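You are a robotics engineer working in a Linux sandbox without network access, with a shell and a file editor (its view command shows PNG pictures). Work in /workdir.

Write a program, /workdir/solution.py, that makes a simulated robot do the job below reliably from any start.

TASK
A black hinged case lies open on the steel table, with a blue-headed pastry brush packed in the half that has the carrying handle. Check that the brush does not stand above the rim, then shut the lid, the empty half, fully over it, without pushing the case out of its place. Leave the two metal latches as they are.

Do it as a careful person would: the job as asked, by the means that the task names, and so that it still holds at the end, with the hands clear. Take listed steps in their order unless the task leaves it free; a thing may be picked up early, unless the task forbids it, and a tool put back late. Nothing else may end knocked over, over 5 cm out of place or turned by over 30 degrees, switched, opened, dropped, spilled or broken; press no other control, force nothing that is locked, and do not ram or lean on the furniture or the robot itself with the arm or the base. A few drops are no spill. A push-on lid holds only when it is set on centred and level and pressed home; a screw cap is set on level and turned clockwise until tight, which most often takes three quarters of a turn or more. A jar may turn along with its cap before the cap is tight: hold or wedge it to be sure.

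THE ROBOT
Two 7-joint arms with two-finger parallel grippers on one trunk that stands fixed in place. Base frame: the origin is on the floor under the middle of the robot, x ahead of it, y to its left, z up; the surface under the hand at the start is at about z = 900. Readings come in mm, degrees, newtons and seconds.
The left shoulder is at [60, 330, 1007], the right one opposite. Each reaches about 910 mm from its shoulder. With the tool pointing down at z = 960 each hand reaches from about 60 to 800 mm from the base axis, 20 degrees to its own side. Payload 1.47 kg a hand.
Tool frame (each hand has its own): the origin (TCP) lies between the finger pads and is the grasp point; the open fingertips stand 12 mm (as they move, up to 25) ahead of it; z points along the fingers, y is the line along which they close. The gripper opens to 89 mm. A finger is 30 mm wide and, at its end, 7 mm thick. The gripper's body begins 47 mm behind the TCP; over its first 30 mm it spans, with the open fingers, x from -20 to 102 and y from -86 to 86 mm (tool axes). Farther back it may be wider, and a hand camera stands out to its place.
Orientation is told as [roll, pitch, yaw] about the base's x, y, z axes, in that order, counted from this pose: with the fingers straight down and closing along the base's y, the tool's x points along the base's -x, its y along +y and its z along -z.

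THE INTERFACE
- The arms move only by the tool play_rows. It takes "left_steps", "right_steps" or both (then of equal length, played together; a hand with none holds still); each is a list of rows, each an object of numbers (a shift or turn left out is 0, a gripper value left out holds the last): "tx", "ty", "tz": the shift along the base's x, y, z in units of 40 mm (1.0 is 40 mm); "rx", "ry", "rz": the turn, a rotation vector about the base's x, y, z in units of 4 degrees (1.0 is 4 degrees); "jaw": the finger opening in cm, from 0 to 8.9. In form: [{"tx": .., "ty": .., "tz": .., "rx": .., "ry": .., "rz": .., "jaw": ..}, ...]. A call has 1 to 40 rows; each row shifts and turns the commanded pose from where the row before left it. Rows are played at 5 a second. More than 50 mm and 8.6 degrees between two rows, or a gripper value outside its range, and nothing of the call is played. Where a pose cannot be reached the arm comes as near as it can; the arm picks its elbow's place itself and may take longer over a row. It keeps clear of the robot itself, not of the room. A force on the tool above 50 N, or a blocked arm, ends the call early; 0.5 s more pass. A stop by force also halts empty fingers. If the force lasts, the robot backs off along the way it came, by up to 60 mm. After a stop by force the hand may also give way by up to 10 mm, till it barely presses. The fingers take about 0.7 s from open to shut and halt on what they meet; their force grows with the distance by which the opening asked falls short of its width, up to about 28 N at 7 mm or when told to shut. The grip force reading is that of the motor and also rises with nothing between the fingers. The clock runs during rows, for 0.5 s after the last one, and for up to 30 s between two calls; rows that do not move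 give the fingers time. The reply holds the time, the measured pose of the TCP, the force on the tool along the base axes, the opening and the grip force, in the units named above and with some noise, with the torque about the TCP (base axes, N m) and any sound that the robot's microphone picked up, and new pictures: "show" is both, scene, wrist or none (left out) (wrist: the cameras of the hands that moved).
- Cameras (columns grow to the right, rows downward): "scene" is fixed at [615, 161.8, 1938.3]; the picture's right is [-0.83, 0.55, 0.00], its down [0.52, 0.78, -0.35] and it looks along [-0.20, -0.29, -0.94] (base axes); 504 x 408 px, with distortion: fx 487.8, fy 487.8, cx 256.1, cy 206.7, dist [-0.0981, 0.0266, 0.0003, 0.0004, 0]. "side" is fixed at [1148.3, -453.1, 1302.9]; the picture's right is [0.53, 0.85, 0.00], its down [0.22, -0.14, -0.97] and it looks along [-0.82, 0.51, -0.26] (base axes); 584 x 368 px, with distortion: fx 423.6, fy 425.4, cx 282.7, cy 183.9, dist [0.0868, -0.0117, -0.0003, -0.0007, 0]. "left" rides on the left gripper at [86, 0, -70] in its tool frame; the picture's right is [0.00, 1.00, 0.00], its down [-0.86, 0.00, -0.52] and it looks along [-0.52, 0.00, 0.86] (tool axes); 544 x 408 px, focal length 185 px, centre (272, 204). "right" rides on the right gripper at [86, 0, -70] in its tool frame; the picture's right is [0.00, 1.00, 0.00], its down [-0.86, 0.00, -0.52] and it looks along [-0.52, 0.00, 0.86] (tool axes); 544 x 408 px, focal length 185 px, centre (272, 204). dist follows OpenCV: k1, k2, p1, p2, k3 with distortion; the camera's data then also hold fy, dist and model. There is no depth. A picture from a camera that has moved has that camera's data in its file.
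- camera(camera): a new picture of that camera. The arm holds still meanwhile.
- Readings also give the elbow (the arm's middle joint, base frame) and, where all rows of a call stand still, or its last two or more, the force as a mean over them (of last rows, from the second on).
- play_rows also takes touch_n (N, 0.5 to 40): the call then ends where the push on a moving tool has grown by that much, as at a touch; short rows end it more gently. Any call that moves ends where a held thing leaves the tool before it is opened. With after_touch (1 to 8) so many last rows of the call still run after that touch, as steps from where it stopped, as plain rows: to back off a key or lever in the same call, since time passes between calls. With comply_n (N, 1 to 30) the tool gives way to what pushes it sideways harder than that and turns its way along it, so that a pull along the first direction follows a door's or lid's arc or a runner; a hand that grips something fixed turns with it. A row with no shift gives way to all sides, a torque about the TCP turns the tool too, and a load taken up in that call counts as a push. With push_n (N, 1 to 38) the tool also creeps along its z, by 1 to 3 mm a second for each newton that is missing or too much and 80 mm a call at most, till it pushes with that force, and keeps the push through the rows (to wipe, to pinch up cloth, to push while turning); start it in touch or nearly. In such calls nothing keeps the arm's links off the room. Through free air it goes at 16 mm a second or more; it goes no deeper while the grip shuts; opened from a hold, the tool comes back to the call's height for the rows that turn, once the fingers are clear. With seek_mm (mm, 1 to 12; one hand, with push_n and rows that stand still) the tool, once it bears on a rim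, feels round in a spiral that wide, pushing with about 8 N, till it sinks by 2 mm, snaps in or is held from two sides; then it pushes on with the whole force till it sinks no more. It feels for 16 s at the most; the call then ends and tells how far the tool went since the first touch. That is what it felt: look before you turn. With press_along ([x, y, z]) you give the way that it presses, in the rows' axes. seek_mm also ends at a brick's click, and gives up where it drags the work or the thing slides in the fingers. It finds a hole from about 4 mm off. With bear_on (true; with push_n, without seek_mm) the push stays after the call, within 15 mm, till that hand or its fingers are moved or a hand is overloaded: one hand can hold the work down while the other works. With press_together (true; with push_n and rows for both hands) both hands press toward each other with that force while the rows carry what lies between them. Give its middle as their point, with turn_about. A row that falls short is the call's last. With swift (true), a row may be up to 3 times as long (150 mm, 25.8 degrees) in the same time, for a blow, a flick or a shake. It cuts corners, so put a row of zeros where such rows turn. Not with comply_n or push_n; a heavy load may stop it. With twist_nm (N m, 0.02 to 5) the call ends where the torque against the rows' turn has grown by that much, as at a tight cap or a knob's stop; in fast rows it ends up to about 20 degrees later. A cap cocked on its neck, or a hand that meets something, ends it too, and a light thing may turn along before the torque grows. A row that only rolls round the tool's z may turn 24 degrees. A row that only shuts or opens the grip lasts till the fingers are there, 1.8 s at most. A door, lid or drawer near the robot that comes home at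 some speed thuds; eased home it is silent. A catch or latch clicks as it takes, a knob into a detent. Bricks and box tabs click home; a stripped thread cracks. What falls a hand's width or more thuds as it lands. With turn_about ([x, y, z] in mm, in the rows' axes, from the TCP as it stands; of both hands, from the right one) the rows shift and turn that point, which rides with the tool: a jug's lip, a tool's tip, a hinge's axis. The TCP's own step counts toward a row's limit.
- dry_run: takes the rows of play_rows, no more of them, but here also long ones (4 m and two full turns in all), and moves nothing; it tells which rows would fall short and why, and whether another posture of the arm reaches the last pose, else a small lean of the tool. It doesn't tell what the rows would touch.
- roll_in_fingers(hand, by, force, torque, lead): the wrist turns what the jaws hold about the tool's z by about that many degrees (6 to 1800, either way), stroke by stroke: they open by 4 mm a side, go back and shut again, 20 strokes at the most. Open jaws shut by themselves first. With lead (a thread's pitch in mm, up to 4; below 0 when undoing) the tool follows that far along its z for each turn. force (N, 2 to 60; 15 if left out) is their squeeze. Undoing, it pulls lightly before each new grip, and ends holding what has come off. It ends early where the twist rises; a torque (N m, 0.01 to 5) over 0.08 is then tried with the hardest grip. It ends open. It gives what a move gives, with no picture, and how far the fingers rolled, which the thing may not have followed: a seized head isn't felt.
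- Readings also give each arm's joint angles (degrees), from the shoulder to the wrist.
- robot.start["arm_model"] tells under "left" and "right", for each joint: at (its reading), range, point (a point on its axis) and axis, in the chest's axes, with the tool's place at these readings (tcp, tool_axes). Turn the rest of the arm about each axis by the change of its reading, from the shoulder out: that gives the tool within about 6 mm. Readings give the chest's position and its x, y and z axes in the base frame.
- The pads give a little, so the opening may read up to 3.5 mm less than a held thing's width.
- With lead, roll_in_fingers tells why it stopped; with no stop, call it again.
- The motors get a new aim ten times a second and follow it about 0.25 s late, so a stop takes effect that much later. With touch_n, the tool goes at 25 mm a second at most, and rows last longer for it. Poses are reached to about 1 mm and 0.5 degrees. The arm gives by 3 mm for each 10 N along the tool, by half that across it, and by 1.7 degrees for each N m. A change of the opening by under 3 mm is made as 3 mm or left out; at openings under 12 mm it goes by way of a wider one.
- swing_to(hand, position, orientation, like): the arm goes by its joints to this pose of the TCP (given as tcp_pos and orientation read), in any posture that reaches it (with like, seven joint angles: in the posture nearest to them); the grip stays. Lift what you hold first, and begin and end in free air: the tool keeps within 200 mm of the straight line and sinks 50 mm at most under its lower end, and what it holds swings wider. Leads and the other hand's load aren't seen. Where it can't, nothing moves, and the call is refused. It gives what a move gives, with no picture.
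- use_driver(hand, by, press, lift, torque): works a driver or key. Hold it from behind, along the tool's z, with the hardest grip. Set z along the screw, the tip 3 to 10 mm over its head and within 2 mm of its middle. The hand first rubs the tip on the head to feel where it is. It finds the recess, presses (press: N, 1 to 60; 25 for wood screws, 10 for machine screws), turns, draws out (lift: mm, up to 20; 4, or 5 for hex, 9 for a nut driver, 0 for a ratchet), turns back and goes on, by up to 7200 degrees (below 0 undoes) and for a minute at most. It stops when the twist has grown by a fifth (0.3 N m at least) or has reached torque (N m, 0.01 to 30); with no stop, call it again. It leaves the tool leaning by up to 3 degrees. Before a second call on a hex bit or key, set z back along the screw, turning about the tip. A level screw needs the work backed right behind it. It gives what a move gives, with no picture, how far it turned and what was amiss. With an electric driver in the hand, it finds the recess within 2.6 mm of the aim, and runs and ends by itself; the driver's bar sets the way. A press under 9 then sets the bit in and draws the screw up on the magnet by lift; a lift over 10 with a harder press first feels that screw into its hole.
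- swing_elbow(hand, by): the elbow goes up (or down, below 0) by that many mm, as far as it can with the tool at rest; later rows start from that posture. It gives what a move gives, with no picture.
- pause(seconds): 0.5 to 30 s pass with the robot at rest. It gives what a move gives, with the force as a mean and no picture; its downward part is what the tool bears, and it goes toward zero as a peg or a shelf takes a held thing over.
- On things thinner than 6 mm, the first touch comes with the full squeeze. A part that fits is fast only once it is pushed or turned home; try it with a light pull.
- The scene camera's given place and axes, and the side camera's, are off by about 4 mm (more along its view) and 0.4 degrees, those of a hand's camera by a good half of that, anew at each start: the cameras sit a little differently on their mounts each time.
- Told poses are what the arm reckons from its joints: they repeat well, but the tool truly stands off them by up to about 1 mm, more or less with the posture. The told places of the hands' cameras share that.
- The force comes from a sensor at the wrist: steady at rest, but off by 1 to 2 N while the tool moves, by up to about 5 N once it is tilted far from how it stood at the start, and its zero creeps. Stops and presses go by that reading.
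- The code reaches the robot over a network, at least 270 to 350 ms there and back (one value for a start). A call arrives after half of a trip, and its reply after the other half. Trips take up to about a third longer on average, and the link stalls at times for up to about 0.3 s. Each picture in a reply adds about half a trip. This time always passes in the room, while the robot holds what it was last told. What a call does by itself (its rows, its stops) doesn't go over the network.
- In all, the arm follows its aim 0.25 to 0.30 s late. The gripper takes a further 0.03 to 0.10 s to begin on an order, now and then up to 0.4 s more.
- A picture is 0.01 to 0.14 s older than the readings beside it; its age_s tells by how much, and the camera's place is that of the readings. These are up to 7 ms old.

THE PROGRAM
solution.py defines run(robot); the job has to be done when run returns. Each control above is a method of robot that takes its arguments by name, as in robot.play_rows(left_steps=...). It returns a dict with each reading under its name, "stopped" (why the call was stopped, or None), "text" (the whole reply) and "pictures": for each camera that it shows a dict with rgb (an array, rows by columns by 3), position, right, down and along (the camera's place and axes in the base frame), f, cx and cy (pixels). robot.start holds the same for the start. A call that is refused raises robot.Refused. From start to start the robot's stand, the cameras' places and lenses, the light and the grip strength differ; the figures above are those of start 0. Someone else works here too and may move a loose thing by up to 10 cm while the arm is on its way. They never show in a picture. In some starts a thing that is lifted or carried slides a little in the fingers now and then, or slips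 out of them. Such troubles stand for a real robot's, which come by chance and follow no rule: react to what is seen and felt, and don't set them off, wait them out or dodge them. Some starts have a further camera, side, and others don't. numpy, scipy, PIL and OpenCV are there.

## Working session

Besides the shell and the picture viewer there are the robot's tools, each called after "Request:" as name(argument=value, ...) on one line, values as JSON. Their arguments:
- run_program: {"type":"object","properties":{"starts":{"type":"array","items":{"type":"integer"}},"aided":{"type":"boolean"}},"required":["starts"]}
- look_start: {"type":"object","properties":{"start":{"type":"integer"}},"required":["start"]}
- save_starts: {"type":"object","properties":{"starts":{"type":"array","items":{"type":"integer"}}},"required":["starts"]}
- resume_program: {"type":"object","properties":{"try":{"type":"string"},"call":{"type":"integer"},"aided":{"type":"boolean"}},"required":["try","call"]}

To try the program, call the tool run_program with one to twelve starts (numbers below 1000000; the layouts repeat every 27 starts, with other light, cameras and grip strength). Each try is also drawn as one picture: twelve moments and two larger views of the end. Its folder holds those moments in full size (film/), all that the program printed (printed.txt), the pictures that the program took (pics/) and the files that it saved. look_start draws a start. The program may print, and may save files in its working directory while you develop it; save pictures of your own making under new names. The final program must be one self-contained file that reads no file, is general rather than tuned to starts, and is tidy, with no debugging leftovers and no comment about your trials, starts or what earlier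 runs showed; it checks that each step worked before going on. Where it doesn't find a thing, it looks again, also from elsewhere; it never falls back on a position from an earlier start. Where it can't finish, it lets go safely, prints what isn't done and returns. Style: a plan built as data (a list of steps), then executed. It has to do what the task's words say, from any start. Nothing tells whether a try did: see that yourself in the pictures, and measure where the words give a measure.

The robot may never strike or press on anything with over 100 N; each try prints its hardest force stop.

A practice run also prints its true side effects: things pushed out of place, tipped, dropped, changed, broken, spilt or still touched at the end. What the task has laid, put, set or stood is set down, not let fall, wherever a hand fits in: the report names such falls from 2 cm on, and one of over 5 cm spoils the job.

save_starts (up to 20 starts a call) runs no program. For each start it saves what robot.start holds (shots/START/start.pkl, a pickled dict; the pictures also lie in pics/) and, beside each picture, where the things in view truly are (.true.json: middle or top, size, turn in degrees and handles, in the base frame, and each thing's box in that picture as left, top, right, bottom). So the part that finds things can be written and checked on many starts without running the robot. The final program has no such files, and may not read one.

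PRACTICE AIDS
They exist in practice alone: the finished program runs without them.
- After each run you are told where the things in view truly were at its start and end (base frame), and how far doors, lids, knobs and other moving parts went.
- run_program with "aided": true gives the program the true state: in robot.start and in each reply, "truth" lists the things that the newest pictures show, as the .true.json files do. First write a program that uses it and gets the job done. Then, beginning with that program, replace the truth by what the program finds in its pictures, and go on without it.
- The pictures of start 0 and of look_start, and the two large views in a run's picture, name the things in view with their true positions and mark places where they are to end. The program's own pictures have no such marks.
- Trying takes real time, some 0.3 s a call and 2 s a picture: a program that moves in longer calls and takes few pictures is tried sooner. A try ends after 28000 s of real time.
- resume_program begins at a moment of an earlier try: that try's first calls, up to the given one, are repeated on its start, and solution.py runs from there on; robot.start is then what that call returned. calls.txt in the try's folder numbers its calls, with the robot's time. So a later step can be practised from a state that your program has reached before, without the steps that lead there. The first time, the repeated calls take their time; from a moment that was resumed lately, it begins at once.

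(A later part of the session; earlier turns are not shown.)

```bash
cd /workdir && md5sum solution.py && python -m py_compile solution.py && wc -l solution.py && grep -nE "open\(|pickle|truth|imwrite|\.save\(" solution.py; ls runs | tail -14
```

```text
473753af3dfe6e173e5c7d5685e8653f  solution.py
720 solution.py
021_start5078
021_start5096
022_start140177
022_start228955
022_start305621
022_start387244
022_start460919
022_start538066
022_start61403
022_start615382
022_start702738
022_start781590
022_start859311
022_start943874
```

View /workdir/runs/022_start305621/film.png

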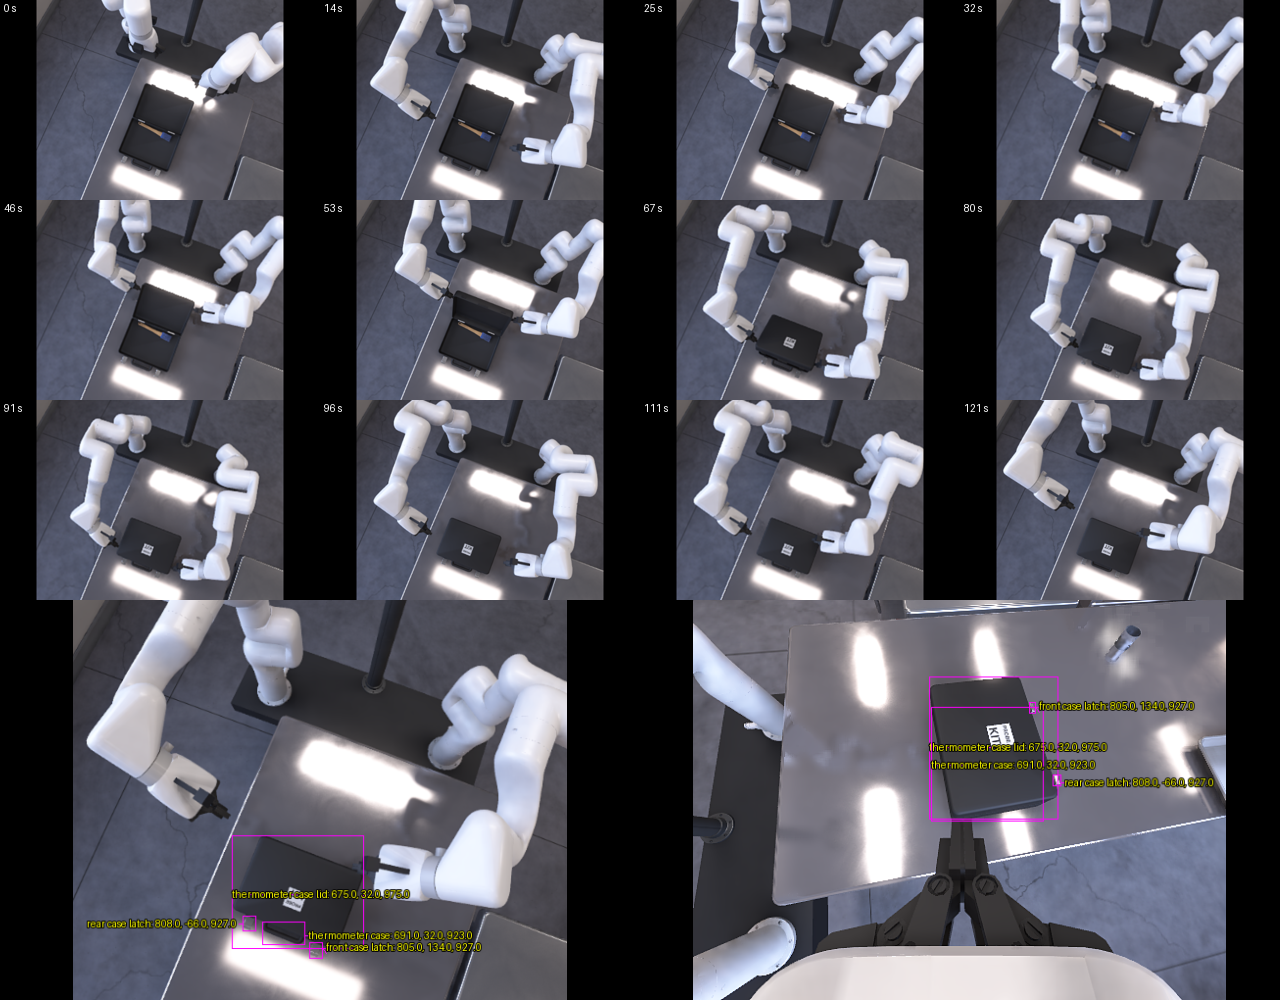

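```bash
cd /workdir && for d in runs/022_*; do echo "== $d"; tail -n 4 $d/printed.txt; done
```

```text
== runs/022_start140177
The top of the brush is 21 mm below the rim.
The lid is down, and the case lies 5 mm from where it was.
The lid's top is level to 0.2 degrees.
Done: the lid is shut over the brush and the hands are clear.
== runs/022_start228955
The top of the brush is 21 mm below the rim.
The lid is down, and the case lies 3 mm from where it was.
The lid's top is level to 0.0 degrees.
Done: the lid is shut over the brush and the hands are clear.
== runs/022_start305621
The top of the brush is 21 mm below the rim.
The lid is down, and the case lies 8 mm from where it was.
The lid's top is level to 0.1 degrees.
Done: the lid is shut over the brush and the hands are clear.
== runs/022_start387244
The top of the brush is 20 mm below the rim.
The lid is down, and the case lies 6 mm from where it was.
The lid's top is level to 0.2 degrees.
Done: the lid is shut over the brush and the hands are clear.
== runs/022_start460919
The top of the brush is 21 mm below the rim.
The lid is down, and the case lies 4 mm from where it was.
The lid's top is level to 0.2 degrees.
Done: the lid is shut over the brush and the hands are clear.
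== runs/022_start538066
The top of the brush is 21 mm below the rim.
The lid is down, and the case lies 3 mm from where it was.
The lid's top is level to 0.1 degrees.
Done: the lid is shut over the brush and the hands are clear.
== runs/022_start61403
The top of the brush is 21 mm below the rim.
The lid is down, and the case lies 4 mm from where it was.
The lid's top is level to 0.1 degrees.
Done: the lid is shut over the brush and the hands are clear.
== runs/022_start615382
The top of the brush is 20 mm below the rim.
The lid is down, and the case lies 2 mm from where it was.
The lid's top is level to 0.3 degrees.
Done: the lid is shut over the brush and the hands are clear.
== runs/022_start702738
The top of the brush is 22 mm below the rim.
The lid is down, and the case lies 1 mm from where it was.
The lid's top is level to 0.1 degrees.
Done: the lid is shut over the brush and the hands are clear.
== runs/022_start781590
The top of the brush is 20 mm below the rim.
The lid is down, and the case lies 8 mm from where it was.
The lid's top is level to 0.2 degrees.
Done: the lid is shut over the brush and the hands are clear.
== runs/022_start859311
The top of the brush is 20 mm below the rim.
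The lid is down, and the case lies 4 mm from where it was.
The lid's top is level to 0.2 degrees.
Done: the lid is shut over the brush and the hands are clear.
== runs/022_start943874
The top of the brush is 21 mm below the rim.
The lid is down, and the case lies 7 mm from where it was.
The lid's top is level to 0.2 degrees.
Done: the lid is shut over the brush and the hands are clear.
```

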